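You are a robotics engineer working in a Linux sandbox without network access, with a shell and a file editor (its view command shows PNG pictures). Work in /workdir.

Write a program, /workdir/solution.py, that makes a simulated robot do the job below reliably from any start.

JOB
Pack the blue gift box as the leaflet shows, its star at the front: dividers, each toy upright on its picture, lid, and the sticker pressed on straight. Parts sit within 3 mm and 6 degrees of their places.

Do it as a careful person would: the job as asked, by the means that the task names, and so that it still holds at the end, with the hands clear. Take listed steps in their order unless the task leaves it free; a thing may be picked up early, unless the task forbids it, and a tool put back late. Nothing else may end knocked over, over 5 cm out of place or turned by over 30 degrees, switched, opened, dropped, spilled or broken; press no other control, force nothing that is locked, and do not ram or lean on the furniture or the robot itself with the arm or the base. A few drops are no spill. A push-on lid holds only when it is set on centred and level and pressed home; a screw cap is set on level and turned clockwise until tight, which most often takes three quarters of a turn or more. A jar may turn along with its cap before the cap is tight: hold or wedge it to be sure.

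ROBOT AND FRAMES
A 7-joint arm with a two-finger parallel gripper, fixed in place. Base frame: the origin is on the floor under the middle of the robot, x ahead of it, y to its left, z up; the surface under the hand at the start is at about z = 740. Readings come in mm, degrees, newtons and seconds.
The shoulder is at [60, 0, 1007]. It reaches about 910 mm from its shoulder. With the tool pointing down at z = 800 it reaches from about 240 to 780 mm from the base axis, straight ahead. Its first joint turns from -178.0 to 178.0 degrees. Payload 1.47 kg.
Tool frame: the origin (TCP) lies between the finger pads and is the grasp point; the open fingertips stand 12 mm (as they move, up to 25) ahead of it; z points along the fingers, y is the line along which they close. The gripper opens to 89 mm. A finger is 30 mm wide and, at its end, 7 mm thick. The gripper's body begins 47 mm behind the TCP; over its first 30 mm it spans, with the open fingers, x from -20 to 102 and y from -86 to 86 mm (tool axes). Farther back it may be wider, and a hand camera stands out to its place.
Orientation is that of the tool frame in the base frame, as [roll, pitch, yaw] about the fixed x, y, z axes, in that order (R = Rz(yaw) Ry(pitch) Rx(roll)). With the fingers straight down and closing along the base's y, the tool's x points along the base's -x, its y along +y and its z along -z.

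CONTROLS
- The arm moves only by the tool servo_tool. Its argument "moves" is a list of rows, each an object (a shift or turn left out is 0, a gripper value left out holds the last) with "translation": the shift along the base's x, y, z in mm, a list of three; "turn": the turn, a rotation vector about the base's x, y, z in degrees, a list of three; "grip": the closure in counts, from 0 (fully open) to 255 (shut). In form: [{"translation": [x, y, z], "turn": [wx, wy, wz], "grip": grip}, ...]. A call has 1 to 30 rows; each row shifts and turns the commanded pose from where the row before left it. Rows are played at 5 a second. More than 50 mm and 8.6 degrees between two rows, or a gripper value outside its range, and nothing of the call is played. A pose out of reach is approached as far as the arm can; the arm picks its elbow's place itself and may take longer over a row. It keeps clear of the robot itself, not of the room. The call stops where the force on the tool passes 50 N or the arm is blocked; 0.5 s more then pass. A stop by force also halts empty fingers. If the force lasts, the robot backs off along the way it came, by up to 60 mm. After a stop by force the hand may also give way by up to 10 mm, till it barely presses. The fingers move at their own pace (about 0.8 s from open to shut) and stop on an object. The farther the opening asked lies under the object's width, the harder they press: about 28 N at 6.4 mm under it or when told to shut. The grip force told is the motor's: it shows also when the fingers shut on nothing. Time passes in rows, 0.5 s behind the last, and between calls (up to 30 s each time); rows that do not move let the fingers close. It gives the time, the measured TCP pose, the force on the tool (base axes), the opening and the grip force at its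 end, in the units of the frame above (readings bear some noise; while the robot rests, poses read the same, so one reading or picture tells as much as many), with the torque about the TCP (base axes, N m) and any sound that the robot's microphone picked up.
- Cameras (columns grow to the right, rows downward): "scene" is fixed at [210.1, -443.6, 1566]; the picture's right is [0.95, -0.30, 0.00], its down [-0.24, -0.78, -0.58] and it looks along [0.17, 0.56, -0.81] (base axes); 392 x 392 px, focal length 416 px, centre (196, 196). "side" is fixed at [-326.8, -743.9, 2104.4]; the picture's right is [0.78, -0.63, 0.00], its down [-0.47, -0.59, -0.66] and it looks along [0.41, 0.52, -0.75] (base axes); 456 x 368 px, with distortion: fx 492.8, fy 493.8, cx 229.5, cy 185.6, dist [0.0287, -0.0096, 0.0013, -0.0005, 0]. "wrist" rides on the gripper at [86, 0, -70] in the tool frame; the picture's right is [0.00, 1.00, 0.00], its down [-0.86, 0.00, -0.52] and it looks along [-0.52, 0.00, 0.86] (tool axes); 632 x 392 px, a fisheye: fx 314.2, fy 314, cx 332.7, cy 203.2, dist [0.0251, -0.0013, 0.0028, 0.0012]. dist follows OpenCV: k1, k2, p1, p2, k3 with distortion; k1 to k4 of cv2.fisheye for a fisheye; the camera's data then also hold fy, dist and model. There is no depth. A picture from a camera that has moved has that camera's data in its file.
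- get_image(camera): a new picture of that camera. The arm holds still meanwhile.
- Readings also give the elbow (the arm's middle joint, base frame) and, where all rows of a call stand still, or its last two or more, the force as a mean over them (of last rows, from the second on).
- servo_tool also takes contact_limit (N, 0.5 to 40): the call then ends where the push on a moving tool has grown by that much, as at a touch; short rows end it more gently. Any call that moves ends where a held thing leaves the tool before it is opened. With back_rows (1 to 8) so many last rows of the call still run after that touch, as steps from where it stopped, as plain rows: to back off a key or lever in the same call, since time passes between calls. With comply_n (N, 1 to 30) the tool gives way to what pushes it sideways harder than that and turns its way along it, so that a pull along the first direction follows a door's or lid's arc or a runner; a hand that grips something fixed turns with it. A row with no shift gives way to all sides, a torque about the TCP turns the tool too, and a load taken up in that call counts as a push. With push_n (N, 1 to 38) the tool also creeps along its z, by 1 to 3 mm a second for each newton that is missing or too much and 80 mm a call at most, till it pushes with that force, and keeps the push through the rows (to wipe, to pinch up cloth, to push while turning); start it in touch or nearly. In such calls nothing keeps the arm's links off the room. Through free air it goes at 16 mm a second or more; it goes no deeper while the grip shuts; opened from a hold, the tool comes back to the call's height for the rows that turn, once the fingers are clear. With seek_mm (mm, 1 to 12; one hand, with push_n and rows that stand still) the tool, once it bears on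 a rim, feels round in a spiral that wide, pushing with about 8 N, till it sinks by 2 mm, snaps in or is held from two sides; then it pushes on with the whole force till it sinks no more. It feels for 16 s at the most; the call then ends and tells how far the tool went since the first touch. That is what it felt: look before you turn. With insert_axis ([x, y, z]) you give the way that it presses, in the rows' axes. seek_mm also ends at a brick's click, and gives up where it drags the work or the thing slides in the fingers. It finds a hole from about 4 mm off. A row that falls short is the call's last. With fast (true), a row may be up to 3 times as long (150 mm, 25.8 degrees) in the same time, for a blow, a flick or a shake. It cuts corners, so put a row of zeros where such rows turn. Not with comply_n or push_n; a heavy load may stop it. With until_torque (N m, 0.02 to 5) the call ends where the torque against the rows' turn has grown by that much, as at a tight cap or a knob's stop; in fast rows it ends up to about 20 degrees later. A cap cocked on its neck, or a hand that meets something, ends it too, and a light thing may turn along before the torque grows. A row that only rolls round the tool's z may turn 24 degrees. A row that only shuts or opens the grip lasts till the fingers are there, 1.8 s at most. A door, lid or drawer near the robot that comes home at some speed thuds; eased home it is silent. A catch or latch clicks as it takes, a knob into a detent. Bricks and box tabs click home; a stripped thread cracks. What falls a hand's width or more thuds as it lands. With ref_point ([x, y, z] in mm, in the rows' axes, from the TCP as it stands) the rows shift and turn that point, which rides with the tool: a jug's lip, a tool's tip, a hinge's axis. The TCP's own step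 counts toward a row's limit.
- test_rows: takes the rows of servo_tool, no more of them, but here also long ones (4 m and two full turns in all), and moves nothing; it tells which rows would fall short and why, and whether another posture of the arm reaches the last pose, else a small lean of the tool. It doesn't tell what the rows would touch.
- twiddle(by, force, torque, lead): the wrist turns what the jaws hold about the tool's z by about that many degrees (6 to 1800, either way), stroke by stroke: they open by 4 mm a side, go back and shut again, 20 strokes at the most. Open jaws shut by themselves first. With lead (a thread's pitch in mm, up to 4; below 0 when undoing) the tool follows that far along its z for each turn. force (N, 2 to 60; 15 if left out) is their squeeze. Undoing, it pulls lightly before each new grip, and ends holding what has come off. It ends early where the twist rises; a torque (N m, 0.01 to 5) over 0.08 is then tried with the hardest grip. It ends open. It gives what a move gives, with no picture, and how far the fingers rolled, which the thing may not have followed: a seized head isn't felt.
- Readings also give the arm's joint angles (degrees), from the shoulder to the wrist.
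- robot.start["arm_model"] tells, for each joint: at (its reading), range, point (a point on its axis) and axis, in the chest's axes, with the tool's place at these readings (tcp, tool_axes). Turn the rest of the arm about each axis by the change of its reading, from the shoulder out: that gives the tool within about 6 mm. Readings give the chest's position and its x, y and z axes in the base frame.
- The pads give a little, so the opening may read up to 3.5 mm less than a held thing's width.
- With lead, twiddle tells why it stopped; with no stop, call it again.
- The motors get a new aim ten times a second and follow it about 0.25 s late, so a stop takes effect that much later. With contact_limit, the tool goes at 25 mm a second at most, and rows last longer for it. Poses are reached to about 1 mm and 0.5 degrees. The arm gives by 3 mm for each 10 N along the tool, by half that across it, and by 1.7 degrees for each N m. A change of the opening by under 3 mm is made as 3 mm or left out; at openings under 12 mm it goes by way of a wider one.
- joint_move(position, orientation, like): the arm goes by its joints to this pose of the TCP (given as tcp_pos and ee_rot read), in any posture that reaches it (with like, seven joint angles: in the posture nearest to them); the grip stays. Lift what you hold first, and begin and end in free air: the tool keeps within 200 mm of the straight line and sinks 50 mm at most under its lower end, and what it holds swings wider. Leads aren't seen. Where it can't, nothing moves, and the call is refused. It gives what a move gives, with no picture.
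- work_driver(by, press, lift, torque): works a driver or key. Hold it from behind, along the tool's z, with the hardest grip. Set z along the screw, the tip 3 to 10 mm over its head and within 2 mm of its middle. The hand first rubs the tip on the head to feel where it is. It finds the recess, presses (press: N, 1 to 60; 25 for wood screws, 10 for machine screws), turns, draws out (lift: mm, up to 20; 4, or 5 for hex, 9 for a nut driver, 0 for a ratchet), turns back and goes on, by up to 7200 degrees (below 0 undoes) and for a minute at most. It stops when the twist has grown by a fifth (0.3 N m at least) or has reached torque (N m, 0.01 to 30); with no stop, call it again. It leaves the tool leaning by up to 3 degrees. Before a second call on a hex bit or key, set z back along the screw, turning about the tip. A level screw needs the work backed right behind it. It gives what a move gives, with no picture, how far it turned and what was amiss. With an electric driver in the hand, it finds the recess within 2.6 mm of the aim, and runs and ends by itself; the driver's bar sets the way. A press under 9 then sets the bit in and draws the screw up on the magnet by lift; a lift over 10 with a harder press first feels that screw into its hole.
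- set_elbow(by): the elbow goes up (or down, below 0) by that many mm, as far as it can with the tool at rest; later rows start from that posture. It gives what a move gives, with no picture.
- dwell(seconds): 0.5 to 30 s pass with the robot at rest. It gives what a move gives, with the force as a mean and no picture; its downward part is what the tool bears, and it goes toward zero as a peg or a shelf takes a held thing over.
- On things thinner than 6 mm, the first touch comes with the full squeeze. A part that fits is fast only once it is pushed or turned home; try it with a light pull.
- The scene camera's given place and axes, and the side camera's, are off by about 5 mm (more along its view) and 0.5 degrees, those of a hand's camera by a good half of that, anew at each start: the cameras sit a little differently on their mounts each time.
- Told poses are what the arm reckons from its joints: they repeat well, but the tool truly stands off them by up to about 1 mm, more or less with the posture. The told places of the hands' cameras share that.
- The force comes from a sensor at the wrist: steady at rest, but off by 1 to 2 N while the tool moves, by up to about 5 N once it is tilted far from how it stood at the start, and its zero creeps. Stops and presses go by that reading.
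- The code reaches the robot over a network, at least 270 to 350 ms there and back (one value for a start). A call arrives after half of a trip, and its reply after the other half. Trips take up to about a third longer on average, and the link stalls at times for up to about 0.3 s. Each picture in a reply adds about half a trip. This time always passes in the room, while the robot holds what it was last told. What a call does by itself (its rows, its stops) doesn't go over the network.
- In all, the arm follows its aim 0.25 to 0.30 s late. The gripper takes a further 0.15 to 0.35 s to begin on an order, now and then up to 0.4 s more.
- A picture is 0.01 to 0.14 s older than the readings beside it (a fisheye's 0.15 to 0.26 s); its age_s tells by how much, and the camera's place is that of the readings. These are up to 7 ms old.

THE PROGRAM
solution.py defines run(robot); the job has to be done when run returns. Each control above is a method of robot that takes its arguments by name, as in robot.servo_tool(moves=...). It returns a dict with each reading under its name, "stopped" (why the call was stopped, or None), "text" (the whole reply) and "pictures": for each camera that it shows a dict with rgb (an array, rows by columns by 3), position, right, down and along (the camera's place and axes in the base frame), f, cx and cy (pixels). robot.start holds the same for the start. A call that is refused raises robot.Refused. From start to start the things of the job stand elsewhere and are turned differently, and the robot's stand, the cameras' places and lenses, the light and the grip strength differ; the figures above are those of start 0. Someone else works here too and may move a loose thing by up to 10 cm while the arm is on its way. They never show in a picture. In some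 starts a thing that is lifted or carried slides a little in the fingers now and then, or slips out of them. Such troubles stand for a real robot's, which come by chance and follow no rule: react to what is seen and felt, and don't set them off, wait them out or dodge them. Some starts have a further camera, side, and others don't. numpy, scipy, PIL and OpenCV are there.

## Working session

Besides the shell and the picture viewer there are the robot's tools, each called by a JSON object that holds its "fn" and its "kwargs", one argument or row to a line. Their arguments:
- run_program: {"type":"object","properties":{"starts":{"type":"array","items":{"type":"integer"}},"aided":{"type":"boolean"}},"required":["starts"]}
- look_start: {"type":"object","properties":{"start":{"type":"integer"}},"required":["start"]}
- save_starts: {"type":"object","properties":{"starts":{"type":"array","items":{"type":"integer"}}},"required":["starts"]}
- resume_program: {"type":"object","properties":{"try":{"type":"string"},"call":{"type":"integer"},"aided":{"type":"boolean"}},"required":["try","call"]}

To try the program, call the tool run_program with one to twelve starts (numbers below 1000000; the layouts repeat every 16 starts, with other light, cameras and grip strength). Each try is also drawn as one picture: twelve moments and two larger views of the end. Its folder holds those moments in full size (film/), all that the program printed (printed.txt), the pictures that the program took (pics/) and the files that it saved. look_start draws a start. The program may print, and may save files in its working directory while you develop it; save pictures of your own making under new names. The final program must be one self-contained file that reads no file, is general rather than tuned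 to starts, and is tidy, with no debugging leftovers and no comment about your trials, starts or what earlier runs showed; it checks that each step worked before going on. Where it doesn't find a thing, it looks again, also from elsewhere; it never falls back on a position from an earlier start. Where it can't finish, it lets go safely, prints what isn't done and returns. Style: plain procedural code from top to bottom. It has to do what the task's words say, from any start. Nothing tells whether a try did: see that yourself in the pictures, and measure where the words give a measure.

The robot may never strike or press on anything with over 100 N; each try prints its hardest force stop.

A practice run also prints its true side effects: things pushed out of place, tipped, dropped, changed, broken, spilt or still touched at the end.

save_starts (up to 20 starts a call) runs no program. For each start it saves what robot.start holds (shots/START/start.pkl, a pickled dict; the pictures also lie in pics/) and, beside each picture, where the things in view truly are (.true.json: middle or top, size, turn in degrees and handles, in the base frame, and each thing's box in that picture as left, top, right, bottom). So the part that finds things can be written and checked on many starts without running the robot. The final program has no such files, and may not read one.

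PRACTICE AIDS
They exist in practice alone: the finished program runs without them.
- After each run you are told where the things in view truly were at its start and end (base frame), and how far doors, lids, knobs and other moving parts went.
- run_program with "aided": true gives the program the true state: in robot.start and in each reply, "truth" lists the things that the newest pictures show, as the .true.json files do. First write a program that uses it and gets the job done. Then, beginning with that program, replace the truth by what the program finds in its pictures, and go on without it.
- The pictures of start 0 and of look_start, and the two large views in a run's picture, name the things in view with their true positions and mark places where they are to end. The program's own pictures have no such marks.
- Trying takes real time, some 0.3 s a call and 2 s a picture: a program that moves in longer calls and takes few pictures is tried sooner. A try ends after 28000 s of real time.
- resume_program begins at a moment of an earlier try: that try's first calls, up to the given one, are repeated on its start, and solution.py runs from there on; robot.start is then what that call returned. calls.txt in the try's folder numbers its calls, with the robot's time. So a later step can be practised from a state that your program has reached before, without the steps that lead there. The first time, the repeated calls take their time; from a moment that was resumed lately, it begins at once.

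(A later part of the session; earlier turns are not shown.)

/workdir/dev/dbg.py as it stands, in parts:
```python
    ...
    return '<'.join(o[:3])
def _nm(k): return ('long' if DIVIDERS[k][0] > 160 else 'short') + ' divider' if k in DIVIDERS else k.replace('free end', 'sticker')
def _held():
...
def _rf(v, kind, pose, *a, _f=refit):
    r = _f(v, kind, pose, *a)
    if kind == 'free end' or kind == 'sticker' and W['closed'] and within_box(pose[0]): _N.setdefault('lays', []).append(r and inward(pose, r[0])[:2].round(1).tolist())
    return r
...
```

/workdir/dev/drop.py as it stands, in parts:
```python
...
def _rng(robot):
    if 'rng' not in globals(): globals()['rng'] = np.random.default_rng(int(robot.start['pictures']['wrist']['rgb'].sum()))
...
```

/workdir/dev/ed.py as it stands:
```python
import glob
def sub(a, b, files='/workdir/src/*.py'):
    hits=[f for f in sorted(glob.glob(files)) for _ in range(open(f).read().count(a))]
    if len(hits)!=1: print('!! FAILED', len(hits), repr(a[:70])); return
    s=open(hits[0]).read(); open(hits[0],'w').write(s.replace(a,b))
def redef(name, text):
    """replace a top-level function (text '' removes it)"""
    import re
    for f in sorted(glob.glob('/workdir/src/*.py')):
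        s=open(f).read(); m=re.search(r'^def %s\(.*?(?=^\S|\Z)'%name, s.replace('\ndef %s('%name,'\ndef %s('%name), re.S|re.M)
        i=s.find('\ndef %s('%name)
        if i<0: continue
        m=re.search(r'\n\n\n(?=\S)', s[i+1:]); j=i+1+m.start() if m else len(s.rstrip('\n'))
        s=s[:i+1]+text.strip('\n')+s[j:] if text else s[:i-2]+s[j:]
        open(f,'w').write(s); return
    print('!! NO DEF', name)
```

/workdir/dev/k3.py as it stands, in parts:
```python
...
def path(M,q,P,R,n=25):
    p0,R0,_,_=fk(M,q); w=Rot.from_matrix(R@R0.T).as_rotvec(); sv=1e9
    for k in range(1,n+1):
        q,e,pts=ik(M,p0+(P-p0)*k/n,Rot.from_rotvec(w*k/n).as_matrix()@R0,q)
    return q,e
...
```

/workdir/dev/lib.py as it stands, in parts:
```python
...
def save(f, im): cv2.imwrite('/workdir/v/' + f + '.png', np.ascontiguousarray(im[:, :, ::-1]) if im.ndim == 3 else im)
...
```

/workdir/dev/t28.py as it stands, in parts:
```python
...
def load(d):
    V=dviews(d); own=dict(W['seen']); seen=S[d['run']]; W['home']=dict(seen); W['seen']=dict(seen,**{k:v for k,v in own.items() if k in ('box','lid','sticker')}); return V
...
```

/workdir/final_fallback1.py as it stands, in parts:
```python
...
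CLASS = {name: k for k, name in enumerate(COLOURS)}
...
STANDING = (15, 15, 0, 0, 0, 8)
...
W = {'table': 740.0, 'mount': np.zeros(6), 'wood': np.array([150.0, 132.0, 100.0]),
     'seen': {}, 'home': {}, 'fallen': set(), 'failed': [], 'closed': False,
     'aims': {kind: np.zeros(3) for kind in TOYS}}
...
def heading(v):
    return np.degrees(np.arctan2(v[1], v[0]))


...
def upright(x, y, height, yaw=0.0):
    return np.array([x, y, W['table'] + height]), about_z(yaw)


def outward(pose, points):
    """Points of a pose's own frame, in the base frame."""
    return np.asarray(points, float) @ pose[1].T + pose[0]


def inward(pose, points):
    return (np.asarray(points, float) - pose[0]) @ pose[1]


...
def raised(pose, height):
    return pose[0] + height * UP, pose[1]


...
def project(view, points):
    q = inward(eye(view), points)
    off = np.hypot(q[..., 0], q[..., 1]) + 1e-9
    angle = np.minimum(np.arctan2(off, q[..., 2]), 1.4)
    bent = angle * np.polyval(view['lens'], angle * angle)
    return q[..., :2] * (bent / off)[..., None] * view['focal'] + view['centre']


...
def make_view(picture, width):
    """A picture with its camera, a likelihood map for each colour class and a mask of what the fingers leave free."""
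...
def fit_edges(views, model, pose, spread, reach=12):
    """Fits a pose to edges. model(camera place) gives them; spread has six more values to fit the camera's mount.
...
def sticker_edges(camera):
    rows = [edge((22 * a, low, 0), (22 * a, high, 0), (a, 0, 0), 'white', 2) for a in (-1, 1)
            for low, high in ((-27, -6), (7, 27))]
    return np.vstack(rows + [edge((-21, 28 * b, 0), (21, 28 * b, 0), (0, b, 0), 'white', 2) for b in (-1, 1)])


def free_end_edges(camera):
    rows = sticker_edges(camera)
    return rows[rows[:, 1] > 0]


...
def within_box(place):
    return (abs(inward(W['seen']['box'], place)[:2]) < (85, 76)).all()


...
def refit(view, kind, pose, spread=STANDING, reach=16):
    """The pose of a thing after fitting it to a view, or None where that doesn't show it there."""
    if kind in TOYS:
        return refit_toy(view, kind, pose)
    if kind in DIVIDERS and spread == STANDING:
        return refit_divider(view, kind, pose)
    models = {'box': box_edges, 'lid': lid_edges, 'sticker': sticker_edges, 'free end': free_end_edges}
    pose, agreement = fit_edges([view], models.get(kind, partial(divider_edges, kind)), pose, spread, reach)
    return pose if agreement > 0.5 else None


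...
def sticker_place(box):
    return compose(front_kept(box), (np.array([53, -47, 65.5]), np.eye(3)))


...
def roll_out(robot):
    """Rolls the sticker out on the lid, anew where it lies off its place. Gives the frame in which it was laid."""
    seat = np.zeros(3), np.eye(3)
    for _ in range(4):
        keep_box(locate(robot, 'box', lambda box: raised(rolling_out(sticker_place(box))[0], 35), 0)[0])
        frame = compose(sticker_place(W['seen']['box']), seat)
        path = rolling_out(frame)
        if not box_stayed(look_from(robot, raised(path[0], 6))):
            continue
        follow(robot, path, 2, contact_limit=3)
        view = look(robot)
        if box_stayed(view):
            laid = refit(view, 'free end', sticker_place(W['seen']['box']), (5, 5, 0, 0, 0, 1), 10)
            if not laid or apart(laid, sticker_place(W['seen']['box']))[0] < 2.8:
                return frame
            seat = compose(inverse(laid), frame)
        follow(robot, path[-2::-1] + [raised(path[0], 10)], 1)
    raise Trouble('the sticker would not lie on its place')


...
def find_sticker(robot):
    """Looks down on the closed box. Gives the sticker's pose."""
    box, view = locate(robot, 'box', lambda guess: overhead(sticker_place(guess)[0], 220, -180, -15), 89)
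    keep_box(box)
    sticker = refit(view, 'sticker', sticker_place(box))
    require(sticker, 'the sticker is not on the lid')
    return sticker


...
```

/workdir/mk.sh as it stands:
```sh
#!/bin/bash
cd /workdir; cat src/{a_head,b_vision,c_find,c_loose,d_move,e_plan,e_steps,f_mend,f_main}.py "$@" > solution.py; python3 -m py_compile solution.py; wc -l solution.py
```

```bash
cd /workdir; cat dev/lib.py; cat dev/t32.py | head -30; cat runs/040_start1000/pics/536_wrist.json; ls runs/040_start1000/pics/*.png | head -16
```

```text
import glob,pickle,time,sys
for f in ('a_head','b_vision','c_find','c_loose'):
    try: exec(compile(open(f'/workdir/src/{f}.py').read(),f,'exec'))
    except FileNotFoundError: pass
np.set_printoptions(precision=2, suppress=True, linewidth=200)
RUNS=sorted(glob.glob('/workdir/runs/01[12]_start*'))
def things(d):
    T={}
    for f in [d+'/start.pkl']+sorted(glob.glob(d+'/sv*.pkl')+glob.glob(d+'/cal*.pkl')):
        for t in pickle.load(open(f,'rb'))['truth']: T[(t['name'],tuple(t['centre']))]=t
    o={}
    for (n,c),t in T.items(): o.setdefault(n.replace('wooden ',''),[]).append(np.r_[c,t['yaw']])
    return o
def lv(f):
    r=pickle.load(open(f if f.endswith('pkl') else f+'.pkl','rb'))
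    v=make_view(r['pictures']['wrist'],r['width']); v['raw']=r['pictures']['wrist']['rgb']; v['rec']=r
    return v
def save(f, im): cv2.imwrite('/workdir/v/' + f + '.png', np.ascontiguousarray(im[:, :, ::-1]) if im.ndim == 3 else im)
PAL=np.array([(190,160,110),(255,255,255),(40,40,40),(40,70,200),(250,220,0),(220,20,20),(20,170,40),(0,170,170),(130,40,170),(255,130,200),(255,130,0),(120,70,30),(150,150,150),(230,230,170)],float)
def paint(v): return np.clip(np.tensordot(v['class']*v['free'],PAL[:len(v['class'])],(0,0)),0,255).astype(np.uint8)
def mont(O,nc,sc=1,name='t'):
    O=list(O)
    while len(O)%nc: O.append(O[0]*0)
    save(name,cv2.resize(np.vstack([np.hstack(O[i:i+nc]) for i in range(0,len(O),nc)]),None,fx=sc,fy=sc,interpolation=cv2.INTER_CUBIC if sc>1 else cv2.INTER_AREA))

def lw(n):
    f=n if n.startswith('/') else '/workdir/runs/'+n; f=f[:-4] if f.endswith('.pkl') else f
    W.update(pickle.load(open(f+'.pkl','rb')).get('W',{})); return lv(f)
def tru(v,kind,near=None):
    T=[t for t in v['rec']['truth'] if kind in t['name']]
    return min(T,key=lambda t:np.linalg.norm(t['centre']-(v['tool'][0] if near is None else near))) if T else None
def piclog(run):
    import re
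    return [(m.group(1),l) for l in open(f'/workdir/runs/{run}/log.txt') if (m:=re.match(r'#\d+ (p\d+)',l))]
def draw_toy(im,v,kind,pose,sc=1,off=(0,0),col=(0,255,0)):
    for r in toy_rings(kind)[0]: cv2.polylines(im,[np.int32(((project(v,outward(pose,r))-off+.5)*sc)*16)],True,col,1,cv2.LINE_AA,4)

def drops(prefix):
    import re
    o=[]
    for d in sorted(glob.glob(f'/workdir/runs/{prefix}_start*')):
        for l in open(d+'/printed.txt'):
            m=re.match(r'DROP (.*?) [\d.]+ pics (\d+) from \[(.*?)\] to \[(.*?)\].* tilt (\d+) yaw (\S+)',l)
            if m: o.append(dict(run=d.split('/')[-1],kind=m[1],pic=int(m[2]),near=np.array(m[3].split(),float),at=np.array(m[4].split(','),float),tilt=int(m[5]),yaw=float(m[6])))
    return o
def dviews(d): return [lw(f"{d['run']}/p{d['pic']+k:03d}") for k in range(6)]
from lib import *
for f in ('d_move','e_plan','e_steps','f_mend'): exec(compile(open(f'/workdir/src/{f}.py').read(),f,'exec'))
import re
def cases(prefix,n=3):
    """first outlook + first close-up of each search"""
    for d in sorted(glob.glob(f'/workdir/runs/{prefix}_start*')):
        run=d.split('/')[-1]; L=open(d+'/log.txt').read().split('\n'); pics=[]
        for l in L:
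            m=re.match(r'#\d+ (p\d+) (\S+)',l)
            if m: pics.append((m[1],m[2]))
            m=re.match(r'\s+any_pose (\w+ divider) \[(.*?)\]',l)
            if m and len(pics)>=n and all('views_about<outlooks' in p[1] for p in pics[-n:]):
                yield run,m[1],[p[0] for p in pics[-n:]]; pics=[]
def fallen(V,kind):
    nm=('long' if DIVIDERS[kind][0]>160 else 'short')+' divider'
    T=[t for v in V for t in v['rec']['truth'] if t['name']==nm]
    others=[outward(p,(0,0,-18)) for k,p in W['seen'].items() if k in DIVIDERS and k!=kind]
    T=[t for t in T if all(np.linalg.norm(t['centre']-o)>9 for o in others)]
    return T[0] if T else None
if __name__=='__main__':
  C=list(cases(sys.argv[1],int(sys.argv[2]))); par=int(sys.argv[3])
  for i,(run,kind,ps) in enumerate(C):
    if i%2!=par: continue
    V=[lw(f'{run}/{p}') for p in ps]; t=fallen(V,kind)
    if t is None: print(run,ps[0],'not in view'); continue
    near=W['seen'][kind][0]; t0=time.time(); P,s=any_pose(V,kind,near)
    e=np.linalg.norm(outward(P,(0,0,-18))-t['centre'])
    print(run[-3:],ps[0],kind[:5],'box' if within_box(np.array(t['centre'])) else '   ',f"d {np.linalg.norm((near-t['centre'])[:2]):.0f} z {t['centre'][2]-740:.0f} e {e:.0f} tilt {tilt(P):.0f}/{t['tilt']} s {s:.2f} fill {face_share([without_lookalikes(v,kind) for v in V],kind,P):.2f}", f'{time.time()-t0:.0f}s','<<<'*int(e>4 or abs(tilt(P)-t['tilt'])>8),flush=True)
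{"position": [438.5, 329.3, 905.4], "right": [0.9796, -0.1002, 0.174], "down": [-0.1765, -0.8426, 0.5088], "along": [0.0956, -0.5291, -0.8431], "f": 314.2, "cx": 332.7, "cy": 203.2, "fy": 314.0, "dist": [0.0251, -0.0013, 0.0028, 0.0012], "model": "fisheye", "age_s": 0.19}runs/040_start1000/pics/000_scene.png
runs/040_start1000/pics/000_side.png
runs/040_start1000/pics/000_wrist.png
runs/040_start1000/pics/003_wrist.png
runs/040_start1000/pics/007_wrist.png
runs/040_start1000/pics/011_wrist.png
runs/040_start1000/pics/015_wrist.png
runs/040_start1000/pics/018_wrist.png
runs/040_start1000/pics/022_wrist.png
runs/040_start1000/pics/026_wrist.png
runs/040_start1000/pics/028_wrist.png
runs/040_start1000/pics/033_wrist.png
runs/040_start1000/pics/036_wrist.png
runs/040_start1000/pics/040_wrist.png
runs/040_start1000/pics/042_wrist.png
runs/040_start1000/pics/056_wrist.png
```

```bash
cd /workdir; cat > dev/t40.py <<'E'
from t32 import *
import json
def lp(run,n,width):
    f=f'/workdir/runs/{run}/pics/{n:03d}_wrist'; p=json.load(open(f+'.json')); p['rgb']=cv2.imread(f+'.png')[:,:,::-1].copy()
    v=make_view(p,width); v['raw']=p['rgb']; return v
if __name__=='__main__':
    run='040_start1000'
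    V=[lp(run,n,89) for n in (26,28,33,36,40,42)]
    box=upright(502,277,0,-96)
    box,a=fit_edges(V,box_edges,raised(box,0.2),(15,15,0,0,0,5,4,4,4,.4,.4,.4),16); print(box[0],a,W['mount'])
    W['table']=740.2
    box=upright(510,287,0,-96); W['seen']['box']=box; W['closed']=True
    st=upright(593,-28,75.5,-97)
    for n in (517,519): s=refit(lp(run,n,32),'sticker',st); print(n,s[0],heading(s[1][:,0]))
    for n,w in ((531,0),(533,0),(536,0),(546,89),(592,89)):
        v=lp(run,n,w); b=refit(v,'box',box); print(n,b[0],heading(b[1][:,0]))
        sp=sticker_place(b)
        if n==536:
            r=fit_edges([v],free_end_edges,sp,(5,5,0,0,0,1),10); print('  free',inward(sp,r[0][0]),r[1])
            im=cv2.resize(v['raw'],None,fx=4,fy=4,interpolation=cv2.INTER_CUBIC)
            for P,c in ((sp,(0,255,0)),(r[0],(255,0,0))):
                for q in project(v,outward(P,free_end_edges(0)[:,:3])): cv2.circle(im,tuple(np.int32((q+.5)*4)),2,c,-1)
            save('t',im[700:1300,1200:2000])
        if n>540: r=fit_edges([v],sticker_edges,sp,STANDING,16); print('  st',inward(sp,r[0][0]),heading(r[0][1][:,0]),r[1])
E
cd dev; python3 t40.py
```

```text
[502.23 278.28 740.2 ] 0.9306839186691312 [-0.71 -1.88  4.29  0.13 -0.21 -0.08]
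517 [592.72 -27.63 815.7 ] -96.66299182938094
519 [592.75 -28.03 815.7 ] -96.64058219632197
531 [509.04 287.81 740.2 ] -95.66741439747567
533 [509.23 288.23 740.2 ] -95.6854234671532
536 [509.89 288.88 740.2 ] -95.59430443071017
  free [ 0.1  -1.11  0.  ] 0.7631578947368421
546 [509.44 287.71 740.2 ] -95.89956006819754
  st [-3.57 -1.53  0.  ] -96.06115859483451 1.0
592 [510.13 288.51 740.2 ] -95.87544669793606
  st [-3.57 -1.41  0.  ] -96.09378604986355 0.7439024390243902
```

View /workdir/v/t.png

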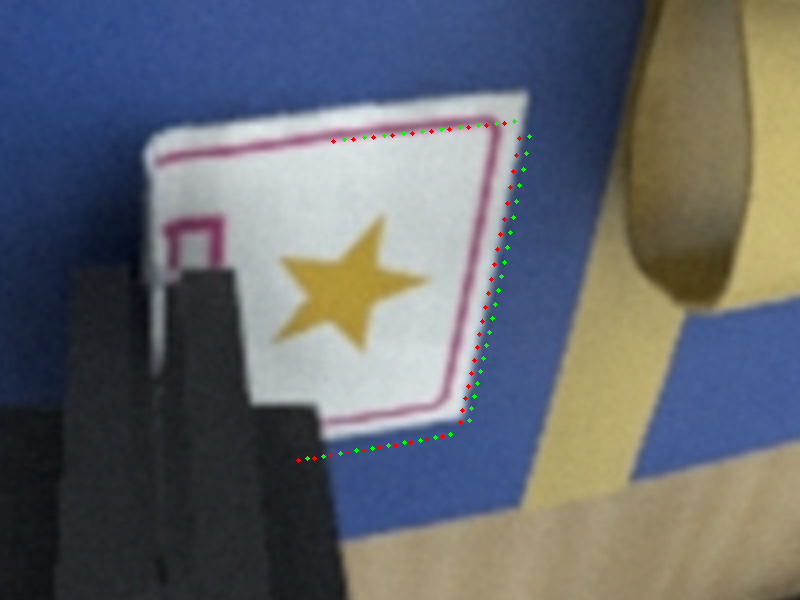

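```bash
cd /workdir; python3 - <<'E'
import sys; sys.path.insert(0,'dev')
from ed import *
redef('free_end_edges', '''
def laid_edges(camera):
    """On the lid the sticker ends where the blue begins; its printed frame can't be taken for that."""
    rows = sticker_edges(camera)
    return np.hstack([rows[:, :6], -rows[:, 6:9], np.full((len(rows), 1), CLASS['blue'])])


def free_end_edges(camera):
    rows = laid_edges(camera)
    return rows[rows[:, 1] > 0]
''')
sub("'sticker': sticker_edges, 'free end': free_end_edges}", "'sticker': sticker_edges, 'laid': laid_edges, 'free end': free_end_edges}")
sub("sticker = refit(view, 'sticker', sticker_place(box))", "sticker = refit(view, 'laid', sticker_place(box))")
sub("k.replace('free end', 'sticker')", "k.replace('free end', 'sticker').replace('laid', 'sticker')", '/workdir/dev/dbg.py')
sub("if kind == 'free end' or kind == 'sticker' and W['closed'] and within_box(pose[0]):", "if kind in ('free end', 'laid'):", '/workdir/dev/dbg.py')
E
cd dev; sed -i 's/fit_edges(\[v\],sticker_edges/fit_edges([v],laid_edges/' t40.py; python3 t40.py; ls; head -20 x1.py x2.py x3.py; grep -h "sticker true" ../runs/03*/printed.txt | cut -c1-170
```

```text
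[502.23 278.28 740.2 ] 0.9306839186691312 [-0.71 -1.88  4.29  0.13 -0.21 -0.08]
517 [592.72 -27.63 815.7 ] -96.66299182938094
519 [592.75 -28.03 815.7 ] -96.64058219632197
531 [509.04 287.81 740.2 ] -95.66741439747567
533 [509.23 288.23 740.2 ] -95.6854234671532
536 [509.89 288.88 740.2 ] -95.59430443071017
  free [-3.44 -1.09  0.  ] 1.0
546 [509.44 287.71 740.2 ] -95.89956006819754
  st [-3.6  -1.54  0.  ] -96.13164306998172 1.0
592 [510.13 288.51 740.2 ] -95.87544669793606
  st [-3.59 -1.41  0.  ] -96.09643694365988 0.7439024390243902
c1.py
c2.py
c3.py
cal.pkl
cal0.npy
cal0.py
cand0.pkl
cand1.pkl
d.txt
dbg.py
drop.py
e1.py
e2.py
e3.py
ed.py
f1.py
f2.py
f3.py
f4.py
f5.py
f6.py
judge.py
k1.py
k2.py
k3.py
lg.sh
lib.py
m.py
m1.py
m2.py
m3.py
mo.py
o0.txt
o1.txt
over.pkl
pp.py
pv.py
seen.pkl
show.sh
t1.py
t10.py
t11.py
t12.py
t13.py
t14.py
t15.py
t16.py
t17.py
t18.py
t19.py
t2.py
t20.py
t21.py
t22.py
t23.py
t24.py
t25.py
t26.py
t27.py
t28.py
t29.py
t3.py
t30.py
t31.py
t32.py
t33.py
t34.py
t4.py
t40.py
t5.py
t6.py
t7.py
t8.py
t9.py
tr.py
v1.py
vis.py
x1.py
x2.py
x3.py
x4.py
x5.py
==> x1.py <==


def run(robot):
    note(robot.start)
    study_table(robot)
    print('table', round(W['table'], 2), W['mount'])
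    persist(robot, close_lid)
    persist(robot, lay_sticker)
    persist(robot, press_sticker)

==> x2.py <==


def _views(robot, kind, tag):
    open_to(robot, 89)
    lift(robot, 60)
    near = _N['drop']
    n0 = _N['pic']
    for offset in (100, -100):
        look_from(robot, overhead(near, 330, offset, -25))
    T = [t for t in _N['truth'] if kind in t['name'] and not any(np.linalg.norm(np.array(t['centre']) - c) < 2 for c in _N['rest'])]
    if not T: print('LOST', kind); return
    t = min(T, key=lambda t: np.linalg.norm(t['centre'] - near)); c = np.array(t['centre'])
    if c[2] < 700 or np.hypot(*(c - SHOULDER)[:2]) > 650: print('FAR', kind, c); return
    c = c + np.append(RNG.normal(0, 6, 2), 0)
    for stand in ((250, 90, -31), (240, 90, -5), (240, -60, -8), (240, -150, -8)):
        look_from(robot, overhead(c, *stand))
    print('DROP', kind, tag, 'pics', n0, 'from', near.round(), 'to', t['centre'], 'inbox', inward(W['seen']['box'], t['centre']).round(), 'tilt', t['tilt'], 'yaw', t['yaw'], t['foot_top_z'])


def _drop(robot, kind, end, wobble):

==> x3.py <==


def run(robot):
    note(robot.start)
    spot = np.array([470.0, -350.0, 740.0])
    for opening, yaw, lean, pitch in [(20, 0, 0, 0)] + [(20, 0, a, 0) for a in (-25, -35, -45, -55, -63)] + [(46, 0, a, 0) for a in (-20, -35, -50)] + [(40, -90, 0, a) for a in (-35, -45, -55)] + [(40, 90, 0, a) for a in (45, 55, 65, 72)]:
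        open_to(robot, opening)
        y = easy_yaw(spot, yaw) if lean else yaw
        axes = pointing(y, pitch)
        if lean:
            axes = turn([-lean, 0, 0]) @ axes
        travel(robot, tips_at(spot + 150 * UP, pointing(y), opening))
        move(robot, tips_at(spot + 110 * UP, axes, opening))
        move(robot, tips_at(spot + 70 * UP, axes, opening))
        r0 = robot.dwell(seconds=0.5)
        move(robot, tips_at(spot - 5 * UP, axes, opening), 2, contact_limit=4)
        h = outward(ARM['pose'], (0, 0, tip_reach(opening)))[2] - 740
        r1 = robot.servo_tool(moves=[{'translation': [0, 0, -0.5]}] * 4 + [{}] * 3)
        F = np.subtract(r1['contact_force'], r0['contact_force']); T = np.subtract(r1['wrist_torque'], r0['wrist_torque'])
        print(opening, lean, pitch, 'z', ARM['pose'][1][:, 2].round(2).tolist(), 'h %.1f' % h, 'F', F, 'arm', np.array([-T[1], T[0]]) / F[2] * 1000, 'q', [int(a) for a in r1['joint angles']])
sticker true [0.4 0.8] 1 [805.0, 805.0] lid [784.0, 829.0] flip 180 lays [[1.7, 0.0], [-0.1, 0.6], [-0.2, -0.2]]
sticker true [-0.2  1.7] 0 [805.0, 805.0] lid [784.0, 829.0] flip 180 lays [[-0.0, -1.2], [-0.1, 2.2]]
sticker true [1.3 1.1] 2 [805.0, 806.0] lid [784.0, 829.0] flip 180 lays [[-0.4, 0.9], [0.0, -0.2]]
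sticker true [ 0.5 -0.5] 0 [805.0, 806.0] lid [784.0, 829.0] flip 0 lays [[0.8, -0.2], [1.3, 0.3]]
sticker true [0.3 0.5] 0 [805.0, 806.0] lid [784.0, 829.0] flip 180 lays [[0.8, 1.1], [0.3, 0.3], [0.3, 0.3]]
sticker true [-1.9  0.2] 0 [805.0, 805.0] lid [784.0, 829.0] flip 180 lays [[-1.4, 0.7], [-0.9, 0.1], [-1.0, 0.2]]
sticker true [-0.8 -1.2] 0 [805.0, 805.0] lid [784.0, 829.0] flip 180 lays [[-3.5, 0.1], [-1.9, 0.1], [-0.7, -0.9], [-0.6, -0.8]]
sticker true [ 0.1 -0.1] 0 [805.0, 805.0] lid [784.0, 829.0] flip 0 lays [[0.4, 0.4], [-0.0, -0.3], [-0.0, -0.4]]
sticker true [-1.7  1.5] 1 [805.0, 806.0] lid [784.0, 829.0] flip 0 lays [[2.7, -1.2], [-1.2, -1.7], [-1.3, 0.9], [-1.3, 0.8]]
sticker true [-0.6 -1.6] 0 [805.0, 805.0] lid [784.0, 829.0] flip 180 lays [[-1.8, -0.3], [-0.6, -1.4], [-0.6, -1.3]]
sticker true [-0.5 -0.3] 0 [805.0, 805.0] lid [784.0, 829.0] flip 180 lays [[-2.1, 0.2], [-0.8, -0.3], [-0.8, -0.3]]
sticker true [ 0.4 -0. ] 0 [805.0, 805.0] lid [784.0, 829.0] flip 180 lays [[0.8, -1.5], [0.5, -0.3], [0.5, -0.1]]
```

```bash
cd /workdir; cat > dev/x6.py <<'E'
DROP = ['lid']; CHANCE = 1.0
def pack_toy(robot, kind): pass
def fit_divider(robot, kind): pass
def locate(robot, kind, stand, opening, _f=locate):
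    pose, view = _f(robot, kind, stand, opening)
    if kind == 'sticker':
        _rng(robot); d = rng.choice([-1, 1]) * rng.uniform(2, 4.5); print('OFF', round(d, 1)); pose = outward(pose, (d, 0, 0)), pose[1]
    return pose, view
E
python3 - <<'E'
import sys; sys.path.insert(0,'dev')
from ed import *
sub("[0] < 2.8:", "[0] < 2.4:")
E
./mk.sh dev/drop.py dev/x6.py dev/dbg.py
```

```text
1956 solution.py
```

{"fn": "run_program", "kwargs": {
  "starts": [235,236,237,238,239,240],
  "aided": true
}}

```text
start 235: the program ran to its end; ended at 458 s after 215 calls; force stops 0; side effects: none; picture: runs/042_start235/film.png
truly, at the start (base frame, mm): toy gift box middle [270.0, 491.0, 771.0], turned 59.0 degrees; long divider middle [-12.0, 574.0, 763.0], turned -46.0 degrees; short divider middle [-37.0, 550.0, 763.0], turned -46.0 degrees; long divider middle [37.0, 620.0, 763.0], turned -46.0 degrees; short divider middle [12.0, 597.0, 763.0], turned -46.0 degrees; wooden skittle middle [142.0, 405.0, 766.0], turned 48.0 degrees; wooden tree middle [449.0, 295.0, 766.0], turned -93.0 degrees; wooden rocket middle [366.0, 199.0, 766.0], turned -135.0 degrees; wooden bell middle [446.0, 49.0, 766.0], turned 159.0 degrees; wooden lighthouse middle [453.0, 396.0, 766.0], turned 23.0 degrees; wooden toadstool middle [191.0, 339.0, 766.0], turned 101.0 degrees; wooden drum middle [350.0, 315.0, 763.0], turned -21.0 degrees; wooden cupcake middle [69.0, 471.0, 766.0], turned 167.0 degrees; wooden tower middle [540.0, 253.0, 766.0], turned -28.0 degrees; ribboned lid middle [155.0, 671.0, 762.0], turned -45.0 degrees; gift sticker middle [536.0, 325.0, 816.0], turned -50.0 degrees
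truly, at the end (base frame, mm): toy gift box middle [272.0, 493.0, 771.0], turned 59.0 degrees; long divider middle [-12.0, 574.0, 763.0], turned -46.0 degrees; short divider middle [-37.0, 550.0, 763.0], turned -46.0 degrees; long divider middle [37.0, 620.0, 763.0], turned -46.0 degrees; short divider middle [12.0, 597.0, 763.0], turned -46.0 degrees; wooden skittle middle [142.0, 405.0, 766.0], turned 48.0 degrees; wooden tree middle [449.0, 295.0, 766.0], turned -93.0 degrees; wooden rocket middle [366.0, 199.0, 766.0], turned -135.0 degrees; wooden bell middle [446.0, 49.0, 766.0], turned 159.0 degrees; wooden lighthouse middle [453.0, 396.0, 766.0], turned 23.0 degrees; wooden toadstool middle [191.0, 339.0, 766.0], turned 101.0 degrees; wooden drum middle [350.0, 315.0, 763.0], turned -21.0 degrees; wooden cupcake middle [69.0, 471.0, 766.0], turned 167.0 degrees; wooden tower middle [540.0, 253.0, 766.0], turned -28.0 degrees; ribboned lid middle [272.0, 494.0, 806.0], turned -121.0 degrees; gift sticker middle [340.0, 516.0, 805.0], turned 60.0 degrees
toys  table 740.4
DROP lid 0.88
T 59 the lid slipped out of the fingers
S 90 lid box z84 t0 e2 t0
  put_back 99 
OFF 2.2
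sticker true [ 0.3 -0.6] 0 [805.0, 805.0] lid [784.0, 829.0] flip 180 lays [[-2.8, 0.4], [-0.2, 0.2], [0.5, -0.3], [0.4, -0.5]]
The gift box is packed.
cpu 84 pics 36

start 236: the program ran to its end; ended at 483 s after 222 calls; force stops 0; side effects: none; picture: runs/042_start236/film.png
truly, at the start (base frame, mm): toy gift box middle [455.0, 254.0, 771.0], turned -87.0 degrees; long divider middle [330.0, 476.0, 763.0], turned -95.0 degrees; short divider middle [296.0, 479.0, 763.0], turned -95.0 degrees; long divider middle [398.0, 471.0, 763.0], turned -95.0 degrees; short divider middle [364.0, 474.0, 763.0], turned -95.0 degrees; wooden skittle middle [296.0, 222.0, 766.0], turned -65.0 degrees; wooden tree middle [527.0, 67.0, 766.0], turned -86.0 degrees; wooden rocket middle [475.0, -137.0, 766.0], turned -123.0 degrees; wooden bell middle [322.0, 75.0, 766.0], turned 166.0 degrees; wooden lighthouse middle [589.0, 155.0, 766.0], turned 119.0 degrees; wooden toadstool middle [411.0, -205.0, 766.0], turned -98.0 degrees; wooden drum middle [389.0, 31.0, 763.0], turned 142.0 degrees; wooden cupcake middle [302.0, 163.0, 766.0], turned -158.0 degrees; wooden tower middle [447.0, -56.0, 766.0], turned 99.0 degrees; ribboned lid middle [535.0, 493.0, 762.0], turned 99.0 degrees; gift sticker middle [582.0, -81.0, 816.0], turned -122.0 degrees
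truly, at the end (base frame, mm): toy gift box middle [455.0, 253.0, 771.0], turned -87.0 degrees; long divider middle [330.0, 476.0, 763.0], turned -95.0 degrees; short divider middle [296.0, 479.0, 763.0], turned -95.0 degrees; long divider middle [398.0, 471.0, 763.0], turned -95.0 degrees; short divider middle [364.0, 474.0, 763.0], turned -95.0 degrees; wooden skittle middle [296.0, 222.0, 766.0], turned -65.0 degrees; wooden tree middle [527.0, 67.0, 766.0], turned -86.0 degrees; wooden rocket middle [475.0, -137.0, 766.0], turned -123.0 degrees; wooden bell middle [322.0, 75.0, 766.0], turned 166.0 degrees; wooden lighthouse middle [589.0, 155.0, 766.0], turned 119.0 degrees; wooden toadstool middle [411.0, -205.0, 766.0], turned -98.0 degrees; wooden drum middle [389.0, 31.0, 763.0], turned 142.0 degrees; wooden cupcake middle [302.0, 163.0, 766.0], turned -158.0 degrees; wooden tower middle [447.0, -56.0, 766.0], turned 99.0 degrees; ribboned lid middle [455.0, 254.0, 806.0], turned 94.0 degrees; gift sticker middle [411.0, 197.0, 805.0], turned -86.0 degrees
toys  table 739.9
DROP lid 0.94
T 60 the lid slipped out of the fingers
S 91 lid box z83 t9 e0 t9
  put_back 100 
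OFF -3.5
sticker true [ 1.  -0.6] 0 [805.0, 806.0] lid [784.0, 829.0] flip 0 lays [[3.9, 1.6], [0.7, 0.2], [0.5, -0.5], [0.5, -0.4]]
The gift box is packed.
cpu 83 pics 36

start 237: the program ran to its end; ended at 412 s after 198 calls; force stops 0; side effects: none; picture: runs/042_start237/film.png
truly, at the start (base frame, mm): toy gift box middle [286.0, 537.0, 771.0], turned 44.0 degrees; long divider middle [33.0, 543.0, 763.0], turned -43.0 degrees; short divider middle [10.0, 518.0, 763.0], turned -43.0 degrees; long divider middle [79.0, 593.0, 763.0], turned -43.0 degrees; short divider middle [56.0, 568.0, 763.0], turned -43.0 degrees; wooden skittle middle [358.0, 306.0, 766.0], turned -52.0 degrees; wooden tree middle [538.0, 307.0, 766.0], turned -19.0 degrees; wooden rocket middle [269.0, 336.0, 766.0], turned -1.0 degrees; wooden bell middle [470.0, 278.0, 766.0], turned -95.0 degrees; wooden lighthouse middle [222.0, 635.0, 766.0], turned 43.0 degrees; wooden toadstool middle [299.0, 216.0, 766.0], turned -40.0 degrees; wooden drum middle [95.0, 436.0, 763.0], turned -35.0 degrees; wooden cupcake middle [473.0, 182.0, 766.0], turned 99.0 degrees; wooden tower middle [383.0, 450.0, 766.0], turned -86.0 degrees; ribboned lid middle [112.0, 735.0, 762.0], turned -43.0 degrees; gift sticker middle [540.0, 411.0, 816.0], turned -30.0 degrees
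truly, at the end (base frame, mm): toy gift box middle [285.0, 537.0, 771.0], turned 44.0 degrees; long divider middle [33.0, 543.0, 763.0], turned -43.0 degrees; short divider middle [10.0, 518.0, 763.0], turned -43.0 degrees; long divider middle [79.0, 593.0, 763.0], turned -43.0 degrees; short divider middle [56.0, 568.0, 763.0], turned -43.0 degrees; wooden skittle middle [358.0, 306.0, 766.0], turned -52.0 degrees; wooden tree middle [538.0, 307.0, 766.0], turned -19.0 degrees; wooden rocket middle [269.0, 336.0, 766.0], turned -1.0 degrees; wooden bell middle [470.0, 278.0, 766.0], turned -95.0 degrees; wooden lighthouse middle [222.0, 635.0, 766.0], turned 43.0 degrees; wooden toadstool middle [299.0, 216.0, 766.0], turned -40.0 degrees; wooden drum middle [95.0, 436.0, 763.0], turned -35.0 degrees; wooden cupcake middle [473.0, 182.0, 766.0], turned 99.0 degrees; wooden tower middle [383.0, 450.0, 766.0], turned -86.0 degrees; ribboned lid middle [285.0, 537.0, 806.0], turned -136.0 degrees; gift sticker middle [432.0, 509.0, 741.0], turned 55.0 degrees
toys  table 739.6
DROP lid 0.39
T 59 the lid slipped out of the fingers
S 90 lid  z61 t19 e2 t19
  put_back 99 
OFF 3.4
T 170 the sticker is not on the lid
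T 175 the sticker is not on the lid
T 180 the sticker is not on the lid
T 185 the sticker is not on the lid
T 190 the sticker is not on the lid
T 195 the sticker is not on the lid
Not done: sticker, because the sticker is not on the lid.
cpu 84 pics 37

start 238: the program ran to its end; ended at 428 s after 204 calls; force stops 0; side effects: none; picture: runs/042_start238/film.png
truly, at the start (base frame, mm): toy gift box middle [298.0, 489.0, 771.0], turned -41.0 degrees; long divider middle [55.0, 587.0, 763.0], turned -32.0 degrees; short divider middle [37.0, 558.0, 763.0], turned -32.0 degrees; long divider middle [92.0, 645.0, 763.0], turned -32.0 degrees; short divider middle [74.0, 616.0, 763.0], turned -32.0 degrees; wooden skittle middle [422.0, 397.0, 766.0], turned -39.0 degrees; wooden tree middle [459.0, 341.0, 766.0], turned 148.0 degrees; wooden rocket middle [509.0, 492.0, 766.0], turned 171.0 degrees; wooden bell middle [391.0, 183.0, 766.0], turned -98.0 degrees; wooden lighthouse middle [237.0, 621.0, 766.0], turned 168.0 degrees; wooden toadstool middle [351.0, 327.0, 766.0], turned 36.0 degrees; wooden drum middle [561.0, 178.0, 763.0], turned -159.0 degrees; wooden cupcake middle [440.0, 547.0, 766.0], turned 68.0 degrees; wooden tower middle [201.0, 388.0, 766.0], turned 18.0 degrees; ribboned lid middle [171.0, 744.0, 762.0], turned -45.0 degrees; gift sticker middle [567.0, 399.0, 816.0], turned -68.0 degrees
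truly, at the end (base frame, mm): toy gift box middle [297.0, 489.0, 771.0], turned -40.0 degrees; long divider middle [55.0, 587.0, 763.0], turned -32.0 degrees; short divider middle [37.0, 558.0, 763.0], turned -32.0 degrees; long divider middle [92.0, 645.0, 763.0], turned -32.0 degrees; short divider middle [74.0, 616.0, 763.0], turned -32.0 degrees; wooden skittle middle [422.0, 397.0, 766.0], turned -39.0 degrees; wooden tree middle [459.0, 341.0, 766.0], turned 148.0 degrees; wooden rocket middle [509.0, 492.0, 766.0], turned 171.0 degrees; wooden bell middle [391.0, 183.0, 766.0], turned -98.0 degrees; wooden lighthouse middle [237.0, 621.0, 766.0], turned 168.0 degrees; wooden toadstool middle [351.0, 327.0, 766.0], turned 36.0 degrees; wooden drum middle [561.0, 178.0, 763.0], turned -159.0 degrees; wooden cupcake middle [440.0, 547.0, 766.0], turned 68.0 degrees; wooden tower middle [201.0, 388.0, 766.0], turned 18.0 degrees; ribboned lid middle [297.0, 489.0, 806.0], turned -40.0 degrees; gift sticker middle [307.0, 420.0, 805.0], turned -40.0 degrees
toys  table 740.0
DROP early lid
T 60 the lid slipped out of the fingers
S 91 lid  z21 t0 e1 t0
OFF -2.2
sticker true [-0.8  0.8] 0 [805.0, 806.0] lid [784.0, 829.0] flip 0 lays [[2.4, 0.2], [-0.4, 1.9], [-0.8, 1.1], [-0.8, 1.0]]
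The gift box is packed.
cpu 83 pics 36

start 239: the program ran to its end; ended at 542 s after 253 calls; force stops 0; side effects: none; picture: runs/042_start239/film.png
truly, at the start (base frame, mm): toy gift box middle [470.0, 237.0, 771.0], turned -91.0 degrees; long divider middle [286.0, 392.0, 763.0], turned -93.0 degrees; short divider middle [252.0, 394.0, 763.0], turned -93.0 degrees; long divider middle [353.0, 389.0, 763.0], turned -93.0 degrees; short divider middle [320.0, 391.0, 763.0], turned -93.0 degrees; wooden skittle middle [451.0, -122.0, 766.0], turned 89.0 degrees; wooden tree middle [355.0, 30.0, 766.0], turned 177.0 degrees; wooden rocket middle [334.0, 213.0, 766.0], turned 86.0 degrees; wooden bell middle [263.0, -64.0, 766.0], turned -13.0 degrees; wooden lighthouse middle [449.0, 76.0, 766.0], turned -87.0 degrees; wooden toadstool middle [376.0, -33.0, 766.0], turned -22.0 degrees; wooden drum middle [245.0, 182.0, 763.0], turned 122.0 degrees; wooden cupcake middle [361.0, -96.0, 766.0], turned -162.0 degrees; wooden tower middle [306.0, -147.0, 766.0], turned -11.0 degrees; ribboned lid middle [496.0, 473.0, 762.0], turned -99.0 degrees; gift sticker middle [537.0, -58.0, 816.0], turned -126.0 degrees
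truly, at the end (base frame, mm): toy gift box middle [473.0, 238.0, 771.0], turned -91.0 degrees; long divider middle [286.0, 392.0, 763.0], turned -93.0 degrees; short divider middle [252.0, 394.0, 763.0], turned -93.0 degrees; long divider middle [353.0, 389.0, 763.0], turned -93.0 degrees; short divider middle [320.0, 391.0, 763.0], turned -93.0 degrees; wooden skittle middle [451.0, -122.0, 766.0], turned 89.0 degrees; wooden tree middle [355.0, 30.0, 766.0], turned 177.0 degrees; wooden rocket middle [334.0, 213.0, 766.0], turned 86.0 degrees; wooden bell middle [263.0, -64.0, 766.0], turned -13.0 degrees; wooden lighthouse middle [449.0, 76.0, 766.0], turned -87.0 degrees; wooden toadstool middle [376.0, -33.0, 766.0], turned -22.0 degrees; wooden drum middle [245.0, 182.0, 763.0], turned 122.0 degrees; wooden cupcake middle [361.0, -96.0, 766.0], turned -162.0 degrees; wooden tower middle [306.0, -147.0, 766.0], turned -11.0 degrees; ribboned lid middle [473.0, 238.0, 806.0], turned -91.0 degrees; gift sticker middle [424.0, 188.0, 805.0], turned -91.0 degrees
toys  table 740.2
S 82 lid  z22 t0 e1 t0
DROP lid 0.55
T 96 the lid slipped out of the fingers
S 127 lid  z59 t22 e1 t23
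  put_back 136 
OFF 3.8
sticker true [-2.4 -1.4] 0 [805.0, 805.0] lid [784.0, 829.0] flip 0 lays [[-1.6, -0.0], [-1.7, -0.8], [-1.8, -0.8]]
The gift box is packed.
cpu 135 pics 43

start 240: the program ran to its end; ended at 523 s after 244 calls; force stops 0; side effects: none; picture: runs/042_start240/film.png
truly, at the start (base frame, mm): toy gift box middle [479.0, 163.0, 771.0], turned -89.0 degrees; long divider middle [356.0, 451.0, 763.0], turned -77.0 degrees; short divider middle [323.0, 444.0, 763.0], turned -77.0 degrees; long divider middle [423.0, 466.0, 763.0], turned -77.0 degrees; short divider middle [390.0, 459.0, 763.0], turned -77.0 degrees; wooden skittle middle [333.0, -241.0, 766.0], turned -172.0 degrees; wooden tree middle [415.0, -26.0, 766.0], turned -120.0 degrees; wooden rocket middle [562.0, -111.0, 766.0], turned -168.0 degrees; wooden bell middle [590.0, 23.0, 766.0], turned 13.0 degrees; wooden lighthouse middle [356.0, 197.0, 766.0], turned 69.0 degrees; wooden toadstool middle [279.0, 25.0, 766.0], turned -101.0 degrees; wooden drum middle [290.0, 252.0, 763.0], turned -27.0 degrees; wooden cupcake middle [349.0, 280.0, 766.0], turned -160.0 degrees; wooden tower middle [391.0, -210.0, 766.0], turned -69.0 degrees; ribboned lid middle [547.0, 405.0, 762.0], turned -90.0 degrees; gift sticker middle [610.0, -116.0, 816.0], turned -96.0 degrees
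truly, at the end (base frame, mm): toy gift box middle [477.0, 163.0, 771.0], turned -89.0 degrees; long divider middle [356.0, 451.0, 763.0], turned -77.0 degrees; short divider middle [323.0, 444.0, 763.0], turned -77.0 degrees; long divider middle [423.0, 466.0, 763.0], turned -77.0 degrees; short divider middle [390.0, 459.0, 763.0], turned -77.0 degrees; wooden skittle middle [333.0, -241.0, 766.0], turned -172.0 degrees; wooden tree middle [415.0, -26.0, 766.0], turned -120.0 degrees; wooden rocket middle [562.0, -111.0, 766.0], turned -168.0 degrees; wooden bell middle [590.0, 23.0, 766.0], turned 13.0 degrees; wooden lighthouse middle [356.0, 197.0, 766.0], turned 69.0 degrees; wooden toadstool middle [279.0, 25.0, 766.0], turned -101.0 degrees; wooden drum middle [290.0, 252.0, 763.0], turned -27.0 degrees; wooden cupcake middle [349.0, 280.0, 766.0], turned -160.0 degrees; wooden tower middle [391.0, -210.0, 766.0], turned -69.0 degrees; ribboned lid middle [477.0, 163.0, 806.0], turned -89.0 degrees; gift sticker middle [430.0, 110.0, 805.0], turned -88.0 degrees
toys  table 739.9
DROP lid 0.95
T 60 the lid slipped out of the fingers
S 91 lid box z82 t9 e2 t9
  put_back 100 
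OFF -4.1
sticker true [-0.6 -0.7] 1 [805.0, 806.0] lid [784.0, 829.0] flip 180 lays [[5.3, -0.1], [3.8, -1.0], [4.5, -0.6], [-1.1, 1.0], [-1.3, -0.0], [-1.3, -0.1]]
The gift box is packed.
cpu 85 pics 43
```

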